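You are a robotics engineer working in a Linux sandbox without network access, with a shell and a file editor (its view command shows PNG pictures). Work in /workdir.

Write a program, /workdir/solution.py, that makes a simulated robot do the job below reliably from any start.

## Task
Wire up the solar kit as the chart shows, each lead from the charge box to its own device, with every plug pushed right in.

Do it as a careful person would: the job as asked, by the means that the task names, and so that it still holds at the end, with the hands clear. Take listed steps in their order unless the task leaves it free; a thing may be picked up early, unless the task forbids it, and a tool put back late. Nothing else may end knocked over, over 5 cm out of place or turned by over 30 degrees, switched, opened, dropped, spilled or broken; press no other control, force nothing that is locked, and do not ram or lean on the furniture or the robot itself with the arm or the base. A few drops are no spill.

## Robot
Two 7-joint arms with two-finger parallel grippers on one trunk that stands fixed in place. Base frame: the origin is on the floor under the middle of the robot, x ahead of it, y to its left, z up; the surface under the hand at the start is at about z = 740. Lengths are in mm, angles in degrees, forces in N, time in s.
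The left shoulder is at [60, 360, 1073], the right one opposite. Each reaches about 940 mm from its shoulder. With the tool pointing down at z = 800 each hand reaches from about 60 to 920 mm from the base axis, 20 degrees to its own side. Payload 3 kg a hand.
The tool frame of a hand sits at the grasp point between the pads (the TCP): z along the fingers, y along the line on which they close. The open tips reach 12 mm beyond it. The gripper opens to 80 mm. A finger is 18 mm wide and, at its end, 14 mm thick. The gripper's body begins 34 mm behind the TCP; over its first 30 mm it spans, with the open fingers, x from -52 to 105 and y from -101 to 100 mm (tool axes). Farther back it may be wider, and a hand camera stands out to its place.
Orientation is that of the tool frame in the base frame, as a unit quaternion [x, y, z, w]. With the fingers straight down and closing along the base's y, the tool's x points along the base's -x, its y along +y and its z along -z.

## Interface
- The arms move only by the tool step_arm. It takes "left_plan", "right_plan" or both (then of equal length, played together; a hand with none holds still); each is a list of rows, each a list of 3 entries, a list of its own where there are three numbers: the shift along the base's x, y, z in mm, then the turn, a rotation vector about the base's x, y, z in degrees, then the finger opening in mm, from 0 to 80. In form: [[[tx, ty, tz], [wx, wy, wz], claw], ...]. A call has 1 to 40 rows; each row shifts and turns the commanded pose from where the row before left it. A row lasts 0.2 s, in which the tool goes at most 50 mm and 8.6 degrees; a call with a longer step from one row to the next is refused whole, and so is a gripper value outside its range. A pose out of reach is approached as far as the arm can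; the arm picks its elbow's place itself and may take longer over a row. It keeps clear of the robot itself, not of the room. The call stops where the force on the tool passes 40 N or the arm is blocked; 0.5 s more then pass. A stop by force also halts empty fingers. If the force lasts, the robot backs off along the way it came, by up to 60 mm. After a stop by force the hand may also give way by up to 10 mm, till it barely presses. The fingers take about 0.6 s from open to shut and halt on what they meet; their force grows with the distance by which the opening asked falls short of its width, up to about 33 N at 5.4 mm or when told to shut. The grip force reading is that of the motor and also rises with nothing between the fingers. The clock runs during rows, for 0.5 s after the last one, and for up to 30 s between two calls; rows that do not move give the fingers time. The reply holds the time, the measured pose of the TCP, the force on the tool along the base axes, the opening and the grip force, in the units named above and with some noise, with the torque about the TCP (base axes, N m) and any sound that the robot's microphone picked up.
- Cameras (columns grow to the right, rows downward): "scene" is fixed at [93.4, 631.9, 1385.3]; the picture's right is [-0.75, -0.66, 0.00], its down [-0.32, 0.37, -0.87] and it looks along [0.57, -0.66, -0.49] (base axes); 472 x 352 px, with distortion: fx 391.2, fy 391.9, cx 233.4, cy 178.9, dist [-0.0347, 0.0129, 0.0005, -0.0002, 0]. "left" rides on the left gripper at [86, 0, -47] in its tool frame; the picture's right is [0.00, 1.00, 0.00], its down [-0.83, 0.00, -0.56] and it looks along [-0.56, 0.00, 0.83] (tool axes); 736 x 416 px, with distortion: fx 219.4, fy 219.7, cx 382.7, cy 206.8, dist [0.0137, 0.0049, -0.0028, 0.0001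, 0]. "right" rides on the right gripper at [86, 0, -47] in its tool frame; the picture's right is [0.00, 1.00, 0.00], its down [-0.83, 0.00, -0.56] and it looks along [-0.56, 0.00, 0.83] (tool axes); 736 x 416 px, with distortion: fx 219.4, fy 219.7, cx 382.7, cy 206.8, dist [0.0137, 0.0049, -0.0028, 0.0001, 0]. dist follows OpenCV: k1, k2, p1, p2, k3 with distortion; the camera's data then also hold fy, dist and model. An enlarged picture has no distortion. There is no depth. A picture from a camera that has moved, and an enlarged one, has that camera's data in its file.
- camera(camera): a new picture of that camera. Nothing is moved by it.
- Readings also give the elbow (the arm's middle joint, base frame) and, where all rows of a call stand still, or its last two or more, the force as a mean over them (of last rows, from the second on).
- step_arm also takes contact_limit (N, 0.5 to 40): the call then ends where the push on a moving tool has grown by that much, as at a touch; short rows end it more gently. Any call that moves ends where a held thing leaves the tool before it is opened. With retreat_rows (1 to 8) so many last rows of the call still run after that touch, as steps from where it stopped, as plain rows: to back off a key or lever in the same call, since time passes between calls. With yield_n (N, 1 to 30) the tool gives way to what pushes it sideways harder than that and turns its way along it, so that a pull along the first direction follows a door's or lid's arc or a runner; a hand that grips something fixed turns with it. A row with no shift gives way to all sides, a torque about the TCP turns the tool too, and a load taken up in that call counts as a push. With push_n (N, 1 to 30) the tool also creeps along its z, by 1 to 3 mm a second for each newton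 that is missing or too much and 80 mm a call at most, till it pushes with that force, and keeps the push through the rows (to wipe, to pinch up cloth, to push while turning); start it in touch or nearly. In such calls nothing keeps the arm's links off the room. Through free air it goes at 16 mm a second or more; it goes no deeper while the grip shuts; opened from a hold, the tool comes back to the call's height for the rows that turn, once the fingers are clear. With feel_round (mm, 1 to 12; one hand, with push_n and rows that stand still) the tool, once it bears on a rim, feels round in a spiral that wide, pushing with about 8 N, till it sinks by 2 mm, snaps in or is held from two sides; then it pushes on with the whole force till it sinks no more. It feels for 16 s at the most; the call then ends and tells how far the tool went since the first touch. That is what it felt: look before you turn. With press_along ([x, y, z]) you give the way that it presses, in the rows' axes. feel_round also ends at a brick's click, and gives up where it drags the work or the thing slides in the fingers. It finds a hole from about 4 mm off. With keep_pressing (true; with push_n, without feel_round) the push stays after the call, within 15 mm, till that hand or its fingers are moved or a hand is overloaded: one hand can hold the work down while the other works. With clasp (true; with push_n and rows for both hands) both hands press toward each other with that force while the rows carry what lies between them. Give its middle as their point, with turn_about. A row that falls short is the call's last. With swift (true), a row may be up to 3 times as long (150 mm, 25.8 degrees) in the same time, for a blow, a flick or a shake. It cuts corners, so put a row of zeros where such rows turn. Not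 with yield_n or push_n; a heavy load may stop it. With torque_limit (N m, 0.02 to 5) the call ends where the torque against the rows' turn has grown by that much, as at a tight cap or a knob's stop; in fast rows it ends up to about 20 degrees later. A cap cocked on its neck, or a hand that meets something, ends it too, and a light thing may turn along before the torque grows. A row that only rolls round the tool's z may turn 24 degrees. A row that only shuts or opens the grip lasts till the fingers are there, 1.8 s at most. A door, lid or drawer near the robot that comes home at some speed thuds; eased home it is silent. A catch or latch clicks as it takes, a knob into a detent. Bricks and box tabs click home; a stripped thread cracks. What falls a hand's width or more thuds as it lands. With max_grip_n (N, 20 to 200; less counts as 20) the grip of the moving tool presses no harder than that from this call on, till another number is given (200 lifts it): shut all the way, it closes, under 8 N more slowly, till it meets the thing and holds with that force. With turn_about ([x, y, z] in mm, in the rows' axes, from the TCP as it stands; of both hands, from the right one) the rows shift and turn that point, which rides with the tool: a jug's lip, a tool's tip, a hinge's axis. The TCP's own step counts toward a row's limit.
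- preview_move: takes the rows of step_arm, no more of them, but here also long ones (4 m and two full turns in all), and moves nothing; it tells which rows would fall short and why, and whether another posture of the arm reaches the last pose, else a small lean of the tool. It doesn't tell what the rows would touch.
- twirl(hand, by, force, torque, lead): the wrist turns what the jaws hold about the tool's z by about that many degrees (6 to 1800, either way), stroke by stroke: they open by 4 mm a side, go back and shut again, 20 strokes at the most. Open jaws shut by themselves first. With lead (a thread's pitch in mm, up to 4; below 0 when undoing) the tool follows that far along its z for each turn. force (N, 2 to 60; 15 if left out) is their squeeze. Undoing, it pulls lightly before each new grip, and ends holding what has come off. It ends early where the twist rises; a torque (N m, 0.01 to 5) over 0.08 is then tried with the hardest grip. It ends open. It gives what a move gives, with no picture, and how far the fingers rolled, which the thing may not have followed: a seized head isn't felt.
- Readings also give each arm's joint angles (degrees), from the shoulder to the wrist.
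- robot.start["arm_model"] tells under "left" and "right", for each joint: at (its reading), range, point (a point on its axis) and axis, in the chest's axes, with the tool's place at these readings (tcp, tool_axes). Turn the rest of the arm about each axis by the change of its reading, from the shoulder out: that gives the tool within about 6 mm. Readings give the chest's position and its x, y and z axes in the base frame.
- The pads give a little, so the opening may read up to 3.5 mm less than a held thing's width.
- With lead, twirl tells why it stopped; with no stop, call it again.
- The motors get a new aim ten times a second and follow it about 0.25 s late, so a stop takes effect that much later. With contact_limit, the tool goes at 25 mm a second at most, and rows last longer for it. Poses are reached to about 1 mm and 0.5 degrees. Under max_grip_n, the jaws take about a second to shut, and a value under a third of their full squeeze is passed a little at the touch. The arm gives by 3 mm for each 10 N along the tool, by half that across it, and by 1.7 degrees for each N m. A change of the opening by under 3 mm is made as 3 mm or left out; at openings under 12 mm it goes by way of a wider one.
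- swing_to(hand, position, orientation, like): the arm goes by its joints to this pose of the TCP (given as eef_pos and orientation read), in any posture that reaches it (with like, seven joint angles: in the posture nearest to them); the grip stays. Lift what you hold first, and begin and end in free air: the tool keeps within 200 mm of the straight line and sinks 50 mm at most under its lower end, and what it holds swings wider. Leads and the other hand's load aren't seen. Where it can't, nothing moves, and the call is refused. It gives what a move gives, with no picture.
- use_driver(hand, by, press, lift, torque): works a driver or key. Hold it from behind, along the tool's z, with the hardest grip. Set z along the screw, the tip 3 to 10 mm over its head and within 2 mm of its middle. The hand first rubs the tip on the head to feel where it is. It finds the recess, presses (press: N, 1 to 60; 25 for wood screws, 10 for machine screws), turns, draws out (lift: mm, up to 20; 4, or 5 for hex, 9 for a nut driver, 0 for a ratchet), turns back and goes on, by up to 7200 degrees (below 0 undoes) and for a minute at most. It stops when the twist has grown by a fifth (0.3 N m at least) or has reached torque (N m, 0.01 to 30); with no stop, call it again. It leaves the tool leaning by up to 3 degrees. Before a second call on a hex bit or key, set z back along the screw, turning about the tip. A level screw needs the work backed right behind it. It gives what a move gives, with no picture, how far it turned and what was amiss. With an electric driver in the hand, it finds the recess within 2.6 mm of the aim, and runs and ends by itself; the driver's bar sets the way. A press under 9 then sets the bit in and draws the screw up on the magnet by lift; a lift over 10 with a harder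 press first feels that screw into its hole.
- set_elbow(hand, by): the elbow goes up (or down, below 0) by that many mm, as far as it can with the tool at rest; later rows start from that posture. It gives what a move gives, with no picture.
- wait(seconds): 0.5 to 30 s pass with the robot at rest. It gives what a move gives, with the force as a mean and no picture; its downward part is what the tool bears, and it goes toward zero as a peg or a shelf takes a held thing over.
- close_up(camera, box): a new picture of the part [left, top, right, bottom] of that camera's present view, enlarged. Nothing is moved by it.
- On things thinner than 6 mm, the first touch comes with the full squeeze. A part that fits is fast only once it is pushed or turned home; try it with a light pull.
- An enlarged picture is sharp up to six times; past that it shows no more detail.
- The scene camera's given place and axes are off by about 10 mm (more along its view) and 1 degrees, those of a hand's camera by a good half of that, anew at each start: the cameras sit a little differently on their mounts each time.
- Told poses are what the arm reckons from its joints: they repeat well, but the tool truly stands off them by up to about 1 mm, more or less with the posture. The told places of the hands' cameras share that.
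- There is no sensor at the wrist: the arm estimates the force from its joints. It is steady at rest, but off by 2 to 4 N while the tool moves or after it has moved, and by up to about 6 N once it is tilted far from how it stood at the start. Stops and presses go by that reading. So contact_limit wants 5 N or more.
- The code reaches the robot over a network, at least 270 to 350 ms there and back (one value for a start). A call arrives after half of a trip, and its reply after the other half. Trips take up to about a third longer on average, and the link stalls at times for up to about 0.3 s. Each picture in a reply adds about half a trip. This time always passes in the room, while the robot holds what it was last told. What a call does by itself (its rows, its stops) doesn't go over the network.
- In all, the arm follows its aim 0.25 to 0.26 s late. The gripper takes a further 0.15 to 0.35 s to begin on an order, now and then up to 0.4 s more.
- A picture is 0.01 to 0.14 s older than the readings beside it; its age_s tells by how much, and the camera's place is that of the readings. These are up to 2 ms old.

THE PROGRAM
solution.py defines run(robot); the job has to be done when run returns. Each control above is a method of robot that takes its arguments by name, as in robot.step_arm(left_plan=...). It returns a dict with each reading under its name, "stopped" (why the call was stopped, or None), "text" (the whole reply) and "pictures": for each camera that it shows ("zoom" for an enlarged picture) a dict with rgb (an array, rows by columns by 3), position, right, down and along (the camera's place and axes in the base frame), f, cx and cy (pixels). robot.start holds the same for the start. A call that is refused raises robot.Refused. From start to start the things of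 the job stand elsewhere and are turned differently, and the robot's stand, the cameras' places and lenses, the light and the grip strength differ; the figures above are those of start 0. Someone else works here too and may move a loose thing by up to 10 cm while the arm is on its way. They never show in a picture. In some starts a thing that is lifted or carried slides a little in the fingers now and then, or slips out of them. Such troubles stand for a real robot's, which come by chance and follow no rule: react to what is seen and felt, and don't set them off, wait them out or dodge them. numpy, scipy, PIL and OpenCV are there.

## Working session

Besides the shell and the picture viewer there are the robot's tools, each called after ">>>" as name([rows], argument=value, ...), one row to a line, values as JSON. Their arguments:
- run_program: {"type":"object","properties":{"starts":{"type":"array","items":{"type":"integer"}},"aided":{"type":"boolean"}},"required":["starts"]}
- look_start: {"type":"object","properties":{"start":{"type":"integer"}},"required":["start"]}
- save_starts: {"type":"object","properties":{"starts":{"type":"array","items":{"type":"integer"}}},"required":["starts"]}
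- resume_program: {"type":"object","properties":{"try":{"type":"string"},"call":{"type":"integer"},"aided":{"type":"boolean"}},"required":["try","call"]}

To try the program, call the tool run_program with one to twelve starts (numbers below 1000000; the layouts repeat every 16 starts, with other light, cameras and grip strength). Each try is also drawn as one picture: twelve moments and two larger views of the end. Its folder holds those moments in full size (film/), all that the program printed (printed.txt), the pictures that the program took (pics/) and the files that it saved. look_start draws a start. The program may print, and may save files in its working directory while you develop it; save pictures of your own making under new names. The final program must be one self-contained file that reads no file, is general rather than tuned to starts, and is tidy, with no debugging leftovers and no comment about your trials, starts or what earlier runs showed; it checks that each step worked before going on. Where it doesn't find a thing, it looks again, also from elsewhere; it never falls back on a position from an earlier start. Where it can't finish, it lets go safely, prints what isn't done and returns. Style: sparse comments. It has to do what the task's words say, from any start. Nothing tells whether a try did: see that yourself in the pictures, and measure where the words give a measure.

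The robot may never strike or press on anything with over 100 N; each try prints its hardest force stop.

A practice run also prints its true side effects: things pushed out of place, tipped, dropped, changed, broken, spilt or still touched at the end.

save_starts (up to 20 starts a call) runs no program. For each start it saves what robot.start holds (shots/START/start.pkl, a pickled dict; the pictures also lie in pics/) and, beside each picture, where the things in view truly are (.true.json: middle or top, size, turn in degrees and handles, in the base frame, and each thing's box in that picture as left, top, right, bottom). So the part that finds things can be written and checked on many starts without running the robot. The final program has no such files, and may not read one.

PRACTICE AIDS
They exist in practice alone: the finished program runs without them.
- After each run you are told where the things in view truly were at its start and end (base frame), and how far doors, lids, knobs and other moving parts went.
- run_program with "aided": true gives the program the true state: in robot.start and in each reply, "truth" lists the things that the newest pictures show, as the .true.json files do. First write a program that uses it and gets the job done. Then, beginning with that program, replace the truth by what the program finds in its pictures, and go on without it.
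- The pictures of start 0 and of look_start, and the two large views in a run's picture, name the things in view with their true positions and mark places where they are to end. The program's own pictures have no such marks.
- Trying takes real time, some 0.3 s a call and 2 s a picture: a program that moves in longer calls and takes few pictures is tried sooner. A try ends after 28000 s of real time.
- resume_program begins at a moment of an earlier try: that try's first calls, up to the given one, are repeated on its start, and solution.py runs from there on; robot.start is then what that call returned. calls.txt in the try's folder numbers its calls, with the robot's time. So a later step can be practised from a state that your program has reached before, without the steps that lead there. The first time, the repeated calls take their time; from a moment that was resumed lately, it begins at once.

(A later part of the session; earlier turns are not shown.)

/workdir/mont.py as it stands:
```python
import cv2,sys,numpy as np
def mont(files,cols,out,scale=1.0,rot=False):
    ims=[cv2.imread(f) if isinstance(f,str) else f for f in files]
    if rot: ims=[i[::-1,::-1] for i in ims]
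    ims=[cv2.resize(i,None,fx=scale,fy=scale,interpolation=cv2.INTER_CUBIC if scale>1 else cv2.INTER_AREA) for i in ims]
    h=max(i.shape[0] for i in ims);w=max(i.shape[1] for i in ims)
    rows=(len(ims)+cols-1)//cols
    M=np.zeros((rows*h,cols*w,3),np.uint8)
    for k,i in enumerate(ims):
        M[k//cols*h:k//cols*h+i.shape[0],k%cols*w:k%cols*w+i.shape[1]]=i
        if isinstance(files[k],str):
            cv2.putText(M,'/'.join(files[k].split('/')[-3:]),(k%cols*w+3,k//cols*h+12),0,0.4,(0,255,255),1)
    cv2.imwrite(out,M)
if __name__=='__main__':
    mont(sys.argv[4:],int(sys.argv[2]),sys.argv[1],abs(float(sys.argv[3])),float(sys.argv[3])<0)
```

>>> run_program(starts=[320,321,322,323,324,325,326,327,328,329,330,331])

```text
start 320: the program ran to its end; ended at 1268 s after 491 calls; force stops 0; side effects: none; picture: runs/041_start320/film.png
truly, at the start (base frame, mm): yellow lead middle [502.0, -186.0, 743.0]; yellow plug middle [529.0, -32.0, 747.0], turned -17.0 degrees; yellow plug middle [561.0, -42.0, 747.0], turned -19.0 degrees; red lead middle [657.0, 281.0, 743.0]; red plug middle [695.0, 131.0, 747.0], turned -164.0 degrees; red plug middle [727.0, 141.0, 747.0], turned -160.0 degrees; white lead middle [715.0, -141.0, 742.0]; white plug middle [695.0, 4.0, 747.0], turned 20.0 degrees; white plug middle [727.0, 16.0, 747.0], turned 20.0 degrees; green lead middle [492.0, 214.0, 743.0]; green plug middle [488.0, 58.0, 747.0], turned -175.0 degrees; green plug middle [522.0, 61.0, 747.0], turned -175.0 degrees; black lead middle [686.0, 349.0, 744.0]; black plug middle [614.0, 210.0, 746.0], turned 159.0 degrees; black plug middle [645.0, 200.0, 746.0], turned 162.0 degrees; blue lead middle [507.0, -79.0, 742.0]
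truly, at the end (base frame, mm): yellow lead middle [636.0, 308.0, 760.0]; yellow plug middle [755.0, 480.0, 792.0], turned -90.0 degrees; yellow plug middle [755.0, 130.0, 792.0], turned -90.0 degrees; red lead middle [614.0, 265.0, 757.0]; red plug middle [755.0, 170.0, 792.0], turned -90.0 degrees; red plug middle [755.0, 375.0, 792.0], turned -90.0 degrees; white lead middle [615.0, 206.0, 759.0]; white plug middle [755.0, 270.0, 792.0], turned -90.0 degrees; white plug middle [755.0, 90.0, 792.0], turned -90.0 degrees; green lead middle [610.0, -48.0, 758.0]; green plug middle [755.0, -125.0, 792.0], turned -90.0 degrees; green plug middle [755.0, 50.0, 792.0], turned -90.0 degrees; black lead middle [636.0, -145.0, 756.0]; black plug middle [754.0, -30.0, 791.0], turned -90.0 degrees; black plug middle [754.0, -235.0, 791.0], turned -89.0 degrees; blue lead middle [640.0, -182.0, 759.0]
all six leads are plugged in

start 321: the program ran to its end; ended at 1393 s after 520 calls; force stops 0; side effects: none; picture: runs/041_start321/film.png
truly, at the start (base frame, mm): yellow lead middle [589.0, -284.0, 743.0]; yellow plug middle [531.0, -139.0, 747.0], turned 16.0 degrees; yellow plug middle [564.0, -130.0, 747.0], turned 16.0 degrees; red lead middle [705.0, 302.0, 743.0]; red plug middle [705.0, 146.0, 747.0], turned -174.0 degrees; red plug middle [739.0, 150.0, 747.0], turned -173.0 degrees; white lead middle [687.0, -254.0, 744.0]; white plug middle [702.0, -99.0, 747.0], turned -12.0 degrees; white plug middle [736.0, -106.0, 747.0], turned -8.0 degrees; green lead middle [608.0, 166.0, 743.0]; green plug middle [501.0, 51.0, 747.0], turned 146.0 degrees; green plug middle [529.0, 32.0, 747.0], turned 144.0 degrees; black lead middle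 [572.0, 186.0, 744.0]; black plug middle [634.0, 43.0, 746.0], turned -151.0 degrees; black plug middle [665.0, 63.0, 746.0], turned -158.0 degrees; blue lead middle [714.0, -174.0, 742.0]
truly, at the end (base frame, mm): yellow lead middle [637.0, 258.0, 760.0]; yellow plug middle [755.0, 430.0, 792.0], turned -90.0 degrees; yellow plug middle [755.0, 80.0, 792.0], turned -90.0 degrees; red lead middle [613.0, 225.0, 758.0]; red plug middle [755.0, 120.0, 792.0], turned -90.0 degrees; red plug middle [755.0, 325.0, 792.0], turned -90.0 degrees; white lead middle [612.0, 138.0, 757.0]; white plug middle [755.0, 220.0, 792.0], turned -90.0 degrees; white plug middle [754.0, 39.0, 792.0], turned -88.0 degrees; green lead middle [611.0, -99.0, 759.0]; green plug middle [755.0, -175.0, 792.0], turned -90.0 degrees; green plug middle [755.0, 0.0, 792.0], turned -90.0 degrees; black lead middle [612.0, -186.0, 759.0]; black plug middle [754.0, -285.0, 791.0], turned -90.0 degrees; black plug middle [754.0, -80.0, 792.0], turned -90.0 degrees; blue lead middle [641.0, -223.0, 759.0]
all six leads are plugged in

start 322: the program ran to its end; ended at 1294 s after 500 calls; force stops 0; side effects: none; picture: runs/041_start322/film.png
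truly, at the start (base frame, mm): yellow lead middle [627.0, -221.0, 745.0]; yellow plug middle [526.0, -100.0, 747.0], turned 30.0 degrees; yellow plug middle [557.0, -85.0, 747.0], turned 28.0 degrees; red lead middle [655.0, 178.0, 743.0]; red plug middle [630.0, 30.0, 747.0], turned -175.0 degrees; red plug middle [665.0, 19.0, 747.0], turned -179.0 degrees; white lead middle [677.0, -185.0, 745.0]; white plug middle [701.0, -32.0, 747.0], turned -15.0 degrees; white plug middle [734.0, -40.0, 747.0], turned -18.0 degrees; green lead middle [545.0, 313.0, 743.0]; green plug middle [514.0, 157.0, 747.0], turned 172.0 degrees; green plug middle [550.0, 162.0, 747.0], turned -179.0 degrees; black lead middle [613.0, 285.0, 742.0]; black plug middle [606.0, 122.0, 746.0], turned -173.0 degrees; black plug middle [656.0, 144.0, 746.0], turned 174.0 degrees; blue lead middle [627.0, -225.0, 744.0]
truly, at the end (base frame, mm): yellow lead middle [635.0, 256.0, 761.0]; yellow plug middle [755.0, 430.0, 792.0], turned -90.0 degrees; yellow plug middle [755.0, 80.0, 792.0], turned -90.0 degrees; red lead middle [613.0, 219.0, 758.0]; red plug middle [755.0, 120.0, 792.0], turned -90.0 degrees; red plug middle [755.0, 325.0, 792.0], turned -90.0 degrees; white lead middle [620.0, 117.0, 767.0]; white plug middle [755.0, 40.0, 792.0], turned -113.0 degrees; white plug middle [755.0, 220.0, 792.0], turned -90.0 degrees; green lead middle [610.0, -100.0, 759.0]; green plug middle [755.0, -175.0, 792.0], turned -90.0 degrees; green plug middle [755.0, 0.0, 792.0], turned -90.0 degrees; black lead middle [612.0, -188.0, 758.0]; black plug middle [754.0, -285.0, 792.0], turned -90.0 degrees; black plug middle [754.0, -80.0, 792.0], turned -90.0 degrees; blue lead middle [641.0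, -223.0, 757.0]
all six leads are plugged in

start 323: the program ran to its end; ended at 1277 s after 483 calls; force stops 1, the hardest at 44 N; side effects: none; picture: runs/041_start323/film.png
truly, at the start (base frame, mm): yellow lead middle [385.0, -255.0, 743.0]; yellow plug middle [447.0, -112.0, 747.0], turned -30.0 degrees; yellow plug middle [476.0, -129.0, 747.0], turned -30.0 degrees; red lead middle [652.0, 233.0, 742.0]; red plug middle [649.0, 82.0, 747.0], turned 173.0 degrees; red plug middle [682.0, 78.0, 747.0], turned 173.0 degrees; white lead middle [681.0, -181.0, 742.0]; white plug middle [648.0, -32.0, 747.0], turned 13.0 degrees; white plug middle [681.0, -25.0, 747.0], turned 13.0 degrees; green lead middle [505.0, 109.0, 743.0]; green plug middle [465.0, -42.0, 747.0], turned 172.0 degrees; green plug middle [499.0, -47.0, 747.0], turned 172.0 degrees; black lead middle [573.0, 270.0, 742.0]; black plug middle [541.0, 117.0, 746.0], turned 175.0 degrees; black plug middle [575.0, 114.0, 746.0], turned 175.0 degrees; blue lead middle [616.0, -279.0, 742.0]
truly, at the end (base frame, mm): yellow lead middle [595.0, 209.0, 759.0]; yellow plug middle [705.0, 30.0, 792.0], turned -90.0 degrees; yellow plug middle [705.0, 380.0, 792.0], turned -90.0 degrees; red lead middle [565.0, 158.0, 757.0]; red plug middle [705.0, 70.0, 792.0], turned -90.0 degrees; red plug middle [705.0, 275.0, 792.0], turned -90.0 degrees; white lead middle [563.0, 98.0, 758.0]; white plug middle [705.0, 170.0, 792.0], turned -90.0 degrees; white plug middle [705.0, -10.0, 792.0], turned -90.0 degrees; green lead middle [560.0, -150.0, 759.0]; green plug middle [705.0, -225.0, 792.0], turned -90.0 degrees; green plug middle [705.0, -50.0, 792.0], turned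 -90.0 degrees; black lead middle [563.0, -238.0, 757.0]; black plug middle [704.0, -335.0, 792.0], turned -90.0 degrees; black plug middle [704.0, -130.0, 792.0], turned -90.0 degrees; blue lead middle [604.0, -273.0, 757.0]
all six leads are plugged in

start 324: the program ran to its end; ended at 1289 s after 478 calls; force stops 0; side effects: none; picture: runs/041_start324/film.png
truly, at the start (base frame, mm): yellow lead middle [481.0, -238.0, 743.0]; yellow plug middle [524.0, -88.0, 747.0], turned -22.0 degrees; yellow plug middle [555.0, -101.0, 747.0], turned -22.0 degrees; red lead middle [717.0, 186.0, 743.0]; red plug middle [681.0, 35.0, 747.0], turned 173.0 degrees; red plug middle [715.0, 31.0, 747.0], turned 173.0 degrees; white lead middle [668.0, -262.0, 743.0]; white plug middle [678.0, -112.0, 747.0], turned 2.0 degrees; white plug middle [712.0, -110.0, 747.0], turned -13.0 degrees; green lead middle [487.0, 230.0, 743.0]; green plug middle [490.0, 74.0, 747.0], turned -173.0 degrees; green plug middle [523.0, 78.0, 747.0], turned -173.0 degrees; black lead middle [592.0, 183.0, 742.0]; black plug middle [602.0, 28.0, 746.0], turned -170.0 degrees; black plug middle [636.0, 34.0, 746.0], turned -170.0 degrees; blue lead middle [622.0, -227.0, 743.0]
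truly, at the end (base frame, mm): yellow lead middle [637.0, 258.0, 759.0]; yellow plug middle [755.0, 430.0, 792.0], turned -90.0 degrees; yellow plug middle [755.0, 80.0, 792.0], turned -90.0 degrees; red lead middle [615.0, 219.0, 756.0]; red plug middle [755.0, 120.0, 792.0], turned -90.0 degrees; red plug middle [755.0, 325.0, 792.0], turned -90.0 degrees; white lead middle [628.0, 155.0, 758.0]; white plug middle [755.0, 40.0, 792.0], turned -90.0 degrees; white plug middle [754.0, 220.0, 791.0], turned -90.0 degrees; green lead middle [610.0, -100.0, 759.0]; green plug middle [755.0, -175.0, 792.0], turned -90.0 degrees; green plug middle [755.0, 0.0, 792.0], turned -90.0 degrees; black lead middle [613.0, -189.0, 757.0]; black plug middle [754.0, -285.0, 791.0], turned -90.0 degrees; black plug middle [754.0, -80.0, 792.0], turned -90.0 degrees; blue lead middle [655.0, -225.0, 757.0]
all six leads are plugged in

start 325: the program ran to its end; ended at 1353 s after 511 calls; force stops 1, the hardest at 40 N; side effects: none; picture: runs/041_start325/film.png
truly, at the start (base frame, mm): yellow lead middle [545.0, -424.0, 743.0]; yellow plug middle [548.0, -268.0, 747.0], turned -7.0 degrees; yellow plug middle [582.0, -272.0, 747.0], turned -7.0 degrees; red lead middle [720.0, 98.0, 742.0]; red plug middle [691.0, -44.0, 747.0], turned 153.0 degrees; red plug middle [722.0, -59.0, 747.0], turned 153.0 degrees; white lead middle [648.0, -348.0, 743.0]; white plug middle [682.0, -197.0, 747.0], turned -19.0 degrees; white plug middle [714.0, -208.0, 747.0], turned -19.0 degrees; green lead middle [541.0, 150.0, 743.0]; green plug middle [513.0, -3.0, 747.0], turned 176.0 degrees; green plug middle [547.0, -6.0, 747.0], turned 176.0 degrees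; black lead middle [611.0, 114.0, 742.0]; black plug middle [608.0, -42.0, 746.0], turned -175.0 degrees; black plug middle [642.0, -39.0, 746.0], turned -175.0 degrees; blue lead middle [505.0, -244.0, 742.0]
truly, at the end (base frame, mm): yellow lead middle [644.0, 149.0, 764.0]; yellow plug middle [755.0, -20.0, 793.0], turned -90.0 degrees; yellow plug middle [755.0, 330.0, 792.0], turned -90.0 degrees; red lead middle [616.0, 104.0, 758.0]; red plug middle [755.0, 20.0, 792.0], turned -90.0 degrees; red plug middle [755.0, 225.0, 792.0], turned -90.0 degrees; white lead middle [615.0, 19.0, 768.0]; white plug middle [755.0, -60.0, 792.0], turned -30.0 degrees; white plug middle [755.0, 120.0, 792.0], turned -90.0 degrees; green lead middle [610.0, -200.0, 759.0]; green plug middle [755.0, -275.0, 792.0], turned -90.0 degrees; green plug middle [755.0, -100.0, 792.0], turned -90.0 degrees; black lead middle [614.0, -289.0, 755.0]; black plug middle [754.0, -385.0, 791.0], turned -90.0 degrees; black plug middle [754.0, -180.0, 792.0], turned -90.0 degrees; blue lead middle [638.0, -321.0, 762.0]
all six leads are plugged in

start 326: the program ran to its end; ended at 1162 s after 430 calls; force stops 0; side effects: none; picture: runs/041_start326/film.png
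truly, at the start (base frame, mm): yellow lead middle [505.0, -307.0, 743.0]; yellow plug middle [541.0, -156.0, 747.0], turned -20.0 degrees; yellow plug middle [573.0, -168.0, 747.0], turned -20.0 degrees; red lead middle [654.0, 269.0, 743.0]; red plug middle [679.0, 117.0, 747.0], turned -167.0 degrees; red plug middle [713.0, 123.0, 747.0], turned -167.0 degrees; white lead middle [699.0, -264.0, 743.0]; white plug middle [661.0, -113.0, 747.0], turned 8.0 degrees; white plug middle [695.0, -109.0, 747.0], turned 8.0 degrees; green lead middle [517.0, 275.0, 743.0]; green plug middle [524.0, 120.0, 747.0], turned -171.0 degrees; green plug middle [557.0, 125.0, 747.0], turned -171.0 degrees; black lead middle [600.0, 280.0, 743.0]; black plug middle [603.0, 124.0, 746.0], turned -175.0 degrees; black plug middle [636.0, 131.0, 746.0], turned -173.0 degrees; blue lead middle [635.0, -156.0, 742.0]
truly, at the end (base frame, mm): yellow lead middle [636.0, 258.0, 760.0]; yellow plug middle [755.0, 430.0, 792.0], turned -90.0 degrees; yellow plug middle [755.0, 80.0, 792.0], turned -90.0 degrees; red lead middle [613.0, 225.0, 758.0]; red plug middle [755.0, 120.0, 792.0], turned -90.0 degrees; red plug middle [755.0, 325.0, 792.0], turned -90.0 degrees; white lead middle [612.0, 140.0, 757.0]; white plug middle [754.0, 220.0, 791.0], turned -90.0 degrees; white plug middle [755.0, 40.0, 792.0], turned -90.0 degrees; green lead middle [610.0, -99.0, 759.0]; green plug middle [755.0, -175.0, 792.0], turned -90.0 degrees; green plug middle [755.0, 0.0, 792.0], turned -90.0 degrees; black lead middle [613.0, -189.0, 755.0]; black plug middle [754.0, -285.0, 792.0], turned -90.0 degrees; black plug middle [754.0, -80.0, 791.0], turned -90.0 degrees; blue lead middle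 [646.0, -207.0, 761.0]
all six leads are plugged in

start 327: the program ran to its end; ended at 1508 s after 598 calls; force stops 1, the hardest at 40 N; side effects: none; picture: runs/041_start327/film.png
truly, at the start (base frame, mm): yellow lead middle [567.0, -163.0, 743.0]; yellow plug middle [528.0, -12.0, 747.0], turned 8.0 degrees; yellow plug middle [562.0, -7.0, 747.0], turned 8.0 degrees; red lead middle [718.0, 324.0, 743.0]; red plug middle [700.0, 169.0, 747.0], turned 180.0 degrees; red plug middle [734.0, 169.0, 747.0], turned 180.0 degrees; white lead middle [680.0, -125.0, 742.0]; white plug middle [683.0, 33.0, 747.0], turned -23.0 degrees; white plug middle [714.0, 19.0, 747.0], turned -23.0 degrees; green lead middle [484.0, 382.0, 743.0]; green plug middle [548.0, 240.0, 747.0], turned -149.0 degrees; green plug middle [577.0, 257.0, 747.0], turned -149.0 degrees; black lead middle [600.0, 269.0, 742.0]; black plug middle [587.0, 117.0, 746.0], turned -144.0 degrees; black plug middle [614.0, 137.0, 746.0], turned -144.0 degrees; blue lead middle [641.0, -199.0, 742.0]
truly, at the end (base frame, mm): yellow lead middle [636.0, 308.0, 760.0]; yellow plug middle [755.0, 480.0, 792.0], turned -90.0 degrees; yellow plug middle [755.0, 130.0, 792.0], turned -90.0 degrees; red lead middle [615.0, 264.0, 757.0]; red plug middle [755.0, 170.0, 792.0], turned -90.0 degrees; red plug middle [755.0, 375.0, 792.0], turned -90.0 degrees; white lead middle [617.0, 213.0, 766.0]; white plug middle [755.0, 90.0, 792.0], turned 89.0 degrees; white plug middle [755.0, 270.0, 792.0], turned 90.0 degrees; green lead middle [619.0, -31.0, 762.0]; green plug middle [755.0, 50.0, 792.0], turned -48.0 degrees; green plug middle [755.0, -125.0, 792.0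], turned -90.0 degrees; black lead middle [634.0, -92.0, 763.0]; black plug middle [754.0, -30.0, 791.0], turned -90.0 degrees; black plug middle [754.0, -235.0, 792.0], turned -90.0 degrees; blue lead middle [639.0, -170.0, 761.0]
could not plug in the black lead this time: the fingers did not get the black plug as they should
all six leads are plugged in

start 328: the program ran to its end; ended at 1299 s after 480 calls; force stops 0; side effects: none; picture: runs/041_start328/film.png
truly, at the start (base frame, mm): yellow lead middle [571.0, -316.0, 743.0]; yellow plug middle [495.0, -180.0, 747.0], turned 23.0 degrees; yellow plug middle [526.0, -167.0, 747.0], turned 23.0 degrees; red lead middle [623.0, 208.0, 744.0]; red plug middle [640.0, 52.0, 748.0], turned -171.0 degrees; red plug middle [669.0, 61.0, 747.0], turned -168.0 degrees; white lead middle [673.0, -329.0, 743.0]; white plug middle [630.0, -182.0, 747.0], turned 14.0 degrees; white plug middle [663.0, -174.0, 747.0], turned 14.0 degrees; green lead middle [542.0, 68.0, 744.0]; green plug middle [435.0, -46.0, 747.0], turned 143.0 degrees; green plug middle [463.0, -66.0, 747.0], turned 143.0 degrees; black lead middle [640.0, 135.0, 743.0]; black plug middle [625.0, -20.0, 746.0], turned -180.0 degrees; black plug middle [659.0, -19.0, 746.0], turned -179.0 degrees; blue lead middle [638.0, -240.0, 742.0]
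truly, at the end (base frame, mm): yellow lead middle [586.0, 208.0, 760.0]; yellow plug middle [705.0, 380.0, 792.0], turned -90.0 degrees; yellow plug middle [705.0, 30.0, 792.0], turned -90.0 degrees; red lead middle [562.0, 175.0, 759.0]; red plug middle [705.0, 70.0, 792.0], turned -90.0 degrees; red plug middle [705.0, 275.0, 792.0], turned -90.0 degrees; white lead middle [562.0, 96.0, 758.0]; white plug middle [705.0, 170.0, 792.0], turned -90.0 degrees; white plug middle [705.0, -10.0, 792.0], turned -90.0 degrees; green lead middle [579.0, -168.0, 760.0]; green plug middle [705.0, -50.0, 792.0], turned -90.0 degrees; green plug middle [705.0, -225.0, 792.0], turned -90.0 degrees; black lead middle [582.0, -257.0, 764.0]; black plug middle [704.0, -335.0, 792.0], turned 90.0 degrees; black plug middle [704.0, -130.0, 791.0], turned 90.0 degrees; blue lead middle [589.0, -274.0, 760.0]
could not lay out the black lead this time: something lies under the fingers
could not lay out the black lead this time: something lies under the fingers
all six leads are plugged in

start 329: the program ran to its end; ended at 1444 s after 556 calls; force stops 0; side effects: none; picture: runs/041_start329/film.png
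truly, at the start (base frame, mm): yellow lead middle [415.0, -226.0, 743.0]; yellow plug middle [455.0, -75.0, 747.0], turned -21.0 degrees; yellow plug middle [487.0, -88.0, 747.0], turned -21.0 degrees; red lead middle [652.0, 234.0, 743.0]; red plug middle [633.0, 80.0, 747.0], turned 179.0 degrees; red plug middle [667.0, 79.0, 747.0], turned 179.0 degrees; white lead middle [681.0, -272.0, 743.0]; white plug middle [647.0, -120.0, 747.0], turned 7.0 degrees; white plug middle [680.0, -116.0, 747.0], turned 7.0 degrees; green lead middle [450.0, 197.0, 743.0]; green plug middle [449.0, 40.0, 747.0], turned -174.0 degrees; green plug middle [483.0, 46.0, 747.0], turned -173.0 degrees; black lead middle [516.0, 209.0, 743.0]; black plug middle [560.0, 60.0, 746.0], turned -157.0 degrees; black plug middle [591.0, 73.0, 746.0], turned -156.0 degrees; blue lead middle [531.0, -160.0, 742.0]
truly, at the end (base frame, mm): yellow lead middle [586.0, 258.0, 760.0]; yellow plug middle [705.0, 430.0, 792.0], turned -90.0 degrees; yellow plug middle [705.0, 80.0, 792.0], turned -90.0 degrees; red lead middle [563.0, 225.0, 758.0]; red plug middle [705.0, 120.0, 792.0], turned -90.0 degrees; red plug middle [705.0, 325.0, 792.0], turned -90.0 degrees; white lead middle [562.0, 140.0, 757.0]; white plug middle [705.0, 220.0, 792.0], turned -90.0 degrees; white plug middle [705.0, 40.0, 792.0], turned -90.0 degrees; green lead middle [561.0, -99.0, 759.0]; green plug middle [705.0, -175.0, 792.0], turned -90.0 degrees; green plug middle [705.0, 0.0, 792.0], turned -90.0 degrees; black lead middle [560.0, -182.0, 765.0]; black plug middle [704.0, -80.0, 792.0], turned 90.0 degrees; black plug middle [704.0, -285.0, 792.0], turned 90.0 degrees; blue lead middle [591.0, -222.0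, 759.0]
could not plug in the green lead this time: the right hand was held up on its way
all six leads are plugged in

start 330: the program ran to its end; ended at 1472 s after 528 calls; force stops 2, the hardest at 45 N; side effects: none; picture: runs/041_start330/film.png
truly, at the start (base frame, mm): yellow lead middle [556.0, -222.0, 743.0]; yellow plug middle [479.0, -86.0, 747.0], turned 23.0 degrees; yellow plug middle [511.0, -73.0, 747.0], turned 23.0 degrees; red lead middle [663.0, 280.0, 742.0]; red plug middle [654.0, 132.0, 747.0], turned 166.0 degrees; red plug middle [687.0, 124.0, 747.0], turned 166.0 degrees; white lead middle [665.0, -219.0, 743.0]; white plug middle [638.0, -66.0, 747.0], turned 3.0 degrees; white plug middle [672.0, -64.0, 747.0], turned 3.0 degrees; green lead middle [430.0, 190.0, 743.0]; green plug middle [458.0, 37.0, 747.0], turned -164.0 degrees; green plug middle [490.0, 46.0, 747.0], turned -164.0 degrees; black lead middle [560.0, 311.0, 742.0]; black plug middle [569.0, 156.0, 746.0], turned -170.0 degrees; black plug middle [603.0, 162.0, 746.0], turned -170.0 degrees; blue lead middle [597.0, -98.0, 742.0]
truly, at the end (base frame, mm): yellow lead middle [586.0, 308.0, 760.0]; yellow plug middle [705.0, 480.0, 792.0], turned -90.0 degrees; yellow plug middle [705.0, 130.0, 792.0], turned -90.0 degrees; red lead middle [565.0, 258.0, 757.0]; red plug middle [705.0, 170.0, 792.0], turned -90.0 degrees; red plug middle [705.0, 375.0, 792.0], turned -90.0 degrees; white lead middle [562.0, 190.0, 758.0]; white plug middle [705.0, 270.0, 792.0], turned -90.0 degrees; white plug middle [705.0, 90.0, 792.0], turned -90.0 degrees; green lead middle [560.0, -50.0, 759.0]; green plug middle [705.0, -125.0, 792.0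], turned -90.0 degrees; green plug middle [705.0, 50.0, 792.0], turned -90.0 degrees; black lead middle [562.0, -140.0, 758.0]; black plug middle [704.0, -235.0, 792.0], turned -90.0 degrees; black plug middle [704.0, -30.0, 791.0], turned -90.0 degrees; blue lead middle [589.0, -174.0, 761.0]
could not plug in the blue lead this time: the left hand did not find the plug's tip
all six leads are plugged in

start 331: the program ran to its end; ended at 1218 s after 451 calls; force stops 0; side effects: none; picture: runs/041_start331/film.png
truly, at the start (base frame, mm): yellow lead middle [544.0, -189.0, 743.0]; yellow plug middle [525.0, -34.0, 747.0], turned 0.0 degrees; yellow plug middle [559.0, -34.0, 747.0], turned 0.0 degrees; red lead middle [707.0, 237.0, 743.0]; red plug middle [683.0, 83.0, 747.0], turned 177.0 degrees; red plug middle [717.0, 81.0, 747.0], turned 177.0 degrees; white lead middle [720.0, -246.0, 743.0]; white plug middle [698.0, -92.0, 747.0], turned 1.0 degrees; white plug middle [733.0, -90.0, 747.0], turned 2.0 degrees; green lead middle [602.0, 292.0, 744.0]; green plug middle [524.0, 156.0, 747.0], turned 161.0 degrees; green plug middle [556.0, 144.0, 747.0], turned 164.0 degrees; black lead middle [593.0, 299.0, 743.0]; black plug middle [617.0, 146.0, 746.0], turned -168.0 degrees; black plug middle [651.0, 155.0, 746.0], turned -168.0 degrees; blue lead middle [652.0, -93.0, 742.0]
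truly, at the end (base frame, mm): yellow lead middle [637.0, 258.0, 760.0]; yellow plug middle [755.0, 430.0, 792.0], turned -90.0 degrees; yellow plug middle [755.0, 80.0, 792.0], turned -90.0 degrees; red lead middle [614.0, 222.0, 757.0]; red plug middle [755.0, 120.0, 792.0], turned -90.0 degrees; red plug middle [755.0, 325.0, 792.0], turned -90.0 degrees; white lead middle [611.0, 139.0, 759.0]; white plug middle [755.0, 220.0, 792.0], turned -90.0 degrees; white plug middle [755.0, 40.0, 792.0], turned -90.0 degrees; green lead middle [610.0, -101.0, 759.0]; green plug middle [755.0, -175.0, 792.0], turned -90.0 degrees; green plug middle [755.0, 0.0, 792.0], turned -90.0 degrees; black lead middle [614.0, -190.0, 755.0]; black plug middle [754.0, -285.0, 791.0], turned -90.0 degrees; black plug middle [754.0, -80.0, 791.0], turned -90.0 degrees; blue lead middle [638.0, -222.0, 762.0]
all six leads are plugged in
```

```bash
cd /workdir && cmp solution.py old/solution_041.py && echo same && rm -f v/final.png; python3 t40.py '041_*'; ls -la v/final.png
```

```text
same
-rw-r--r-- 1 agent agent 747092 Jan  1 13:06 v/final.png
```

View /workdir/v/final.png

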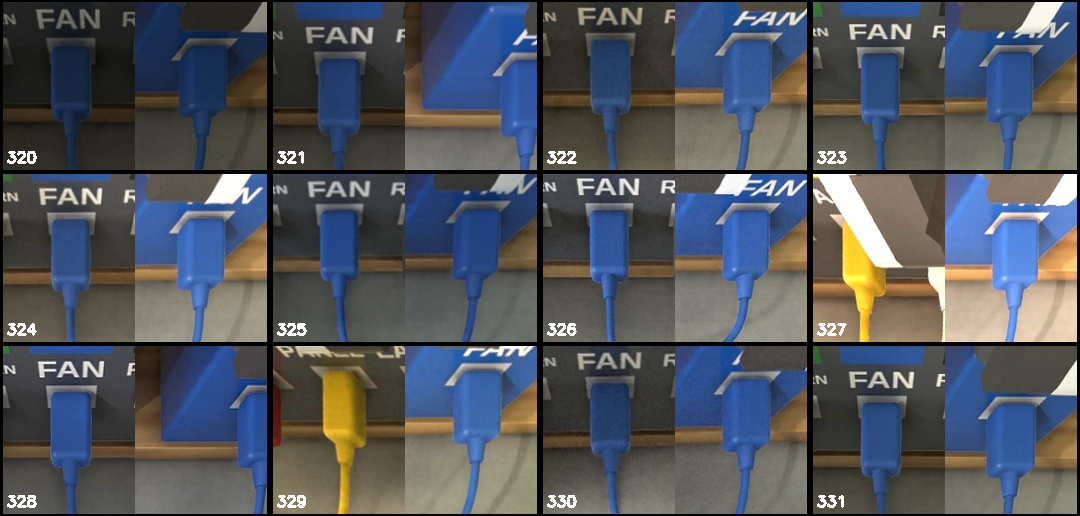

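```bash
cd /workdir; ls -d */ | head -20; D=$(ls -d */041_start327 2>/dev/null || find . -maxdepth 2 -name '041_start327'); echo $D; E=$(find . -maxdepth 2 -name '041_start329'); python3 mont.py v/m.png 4 0.6 $(ls $D/pics/*_zoom.png | tail -4) $(ls $E/pics/*_zoom.png | tail -4); ls -la v/m.png
```

```text
__pycache__/
old/
pics/
runs/
shots/
src/
start0/
v/
runs/041_start327
-rw-r--r-- 1 agent agent 1318880 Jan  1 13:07 v/m.png
```

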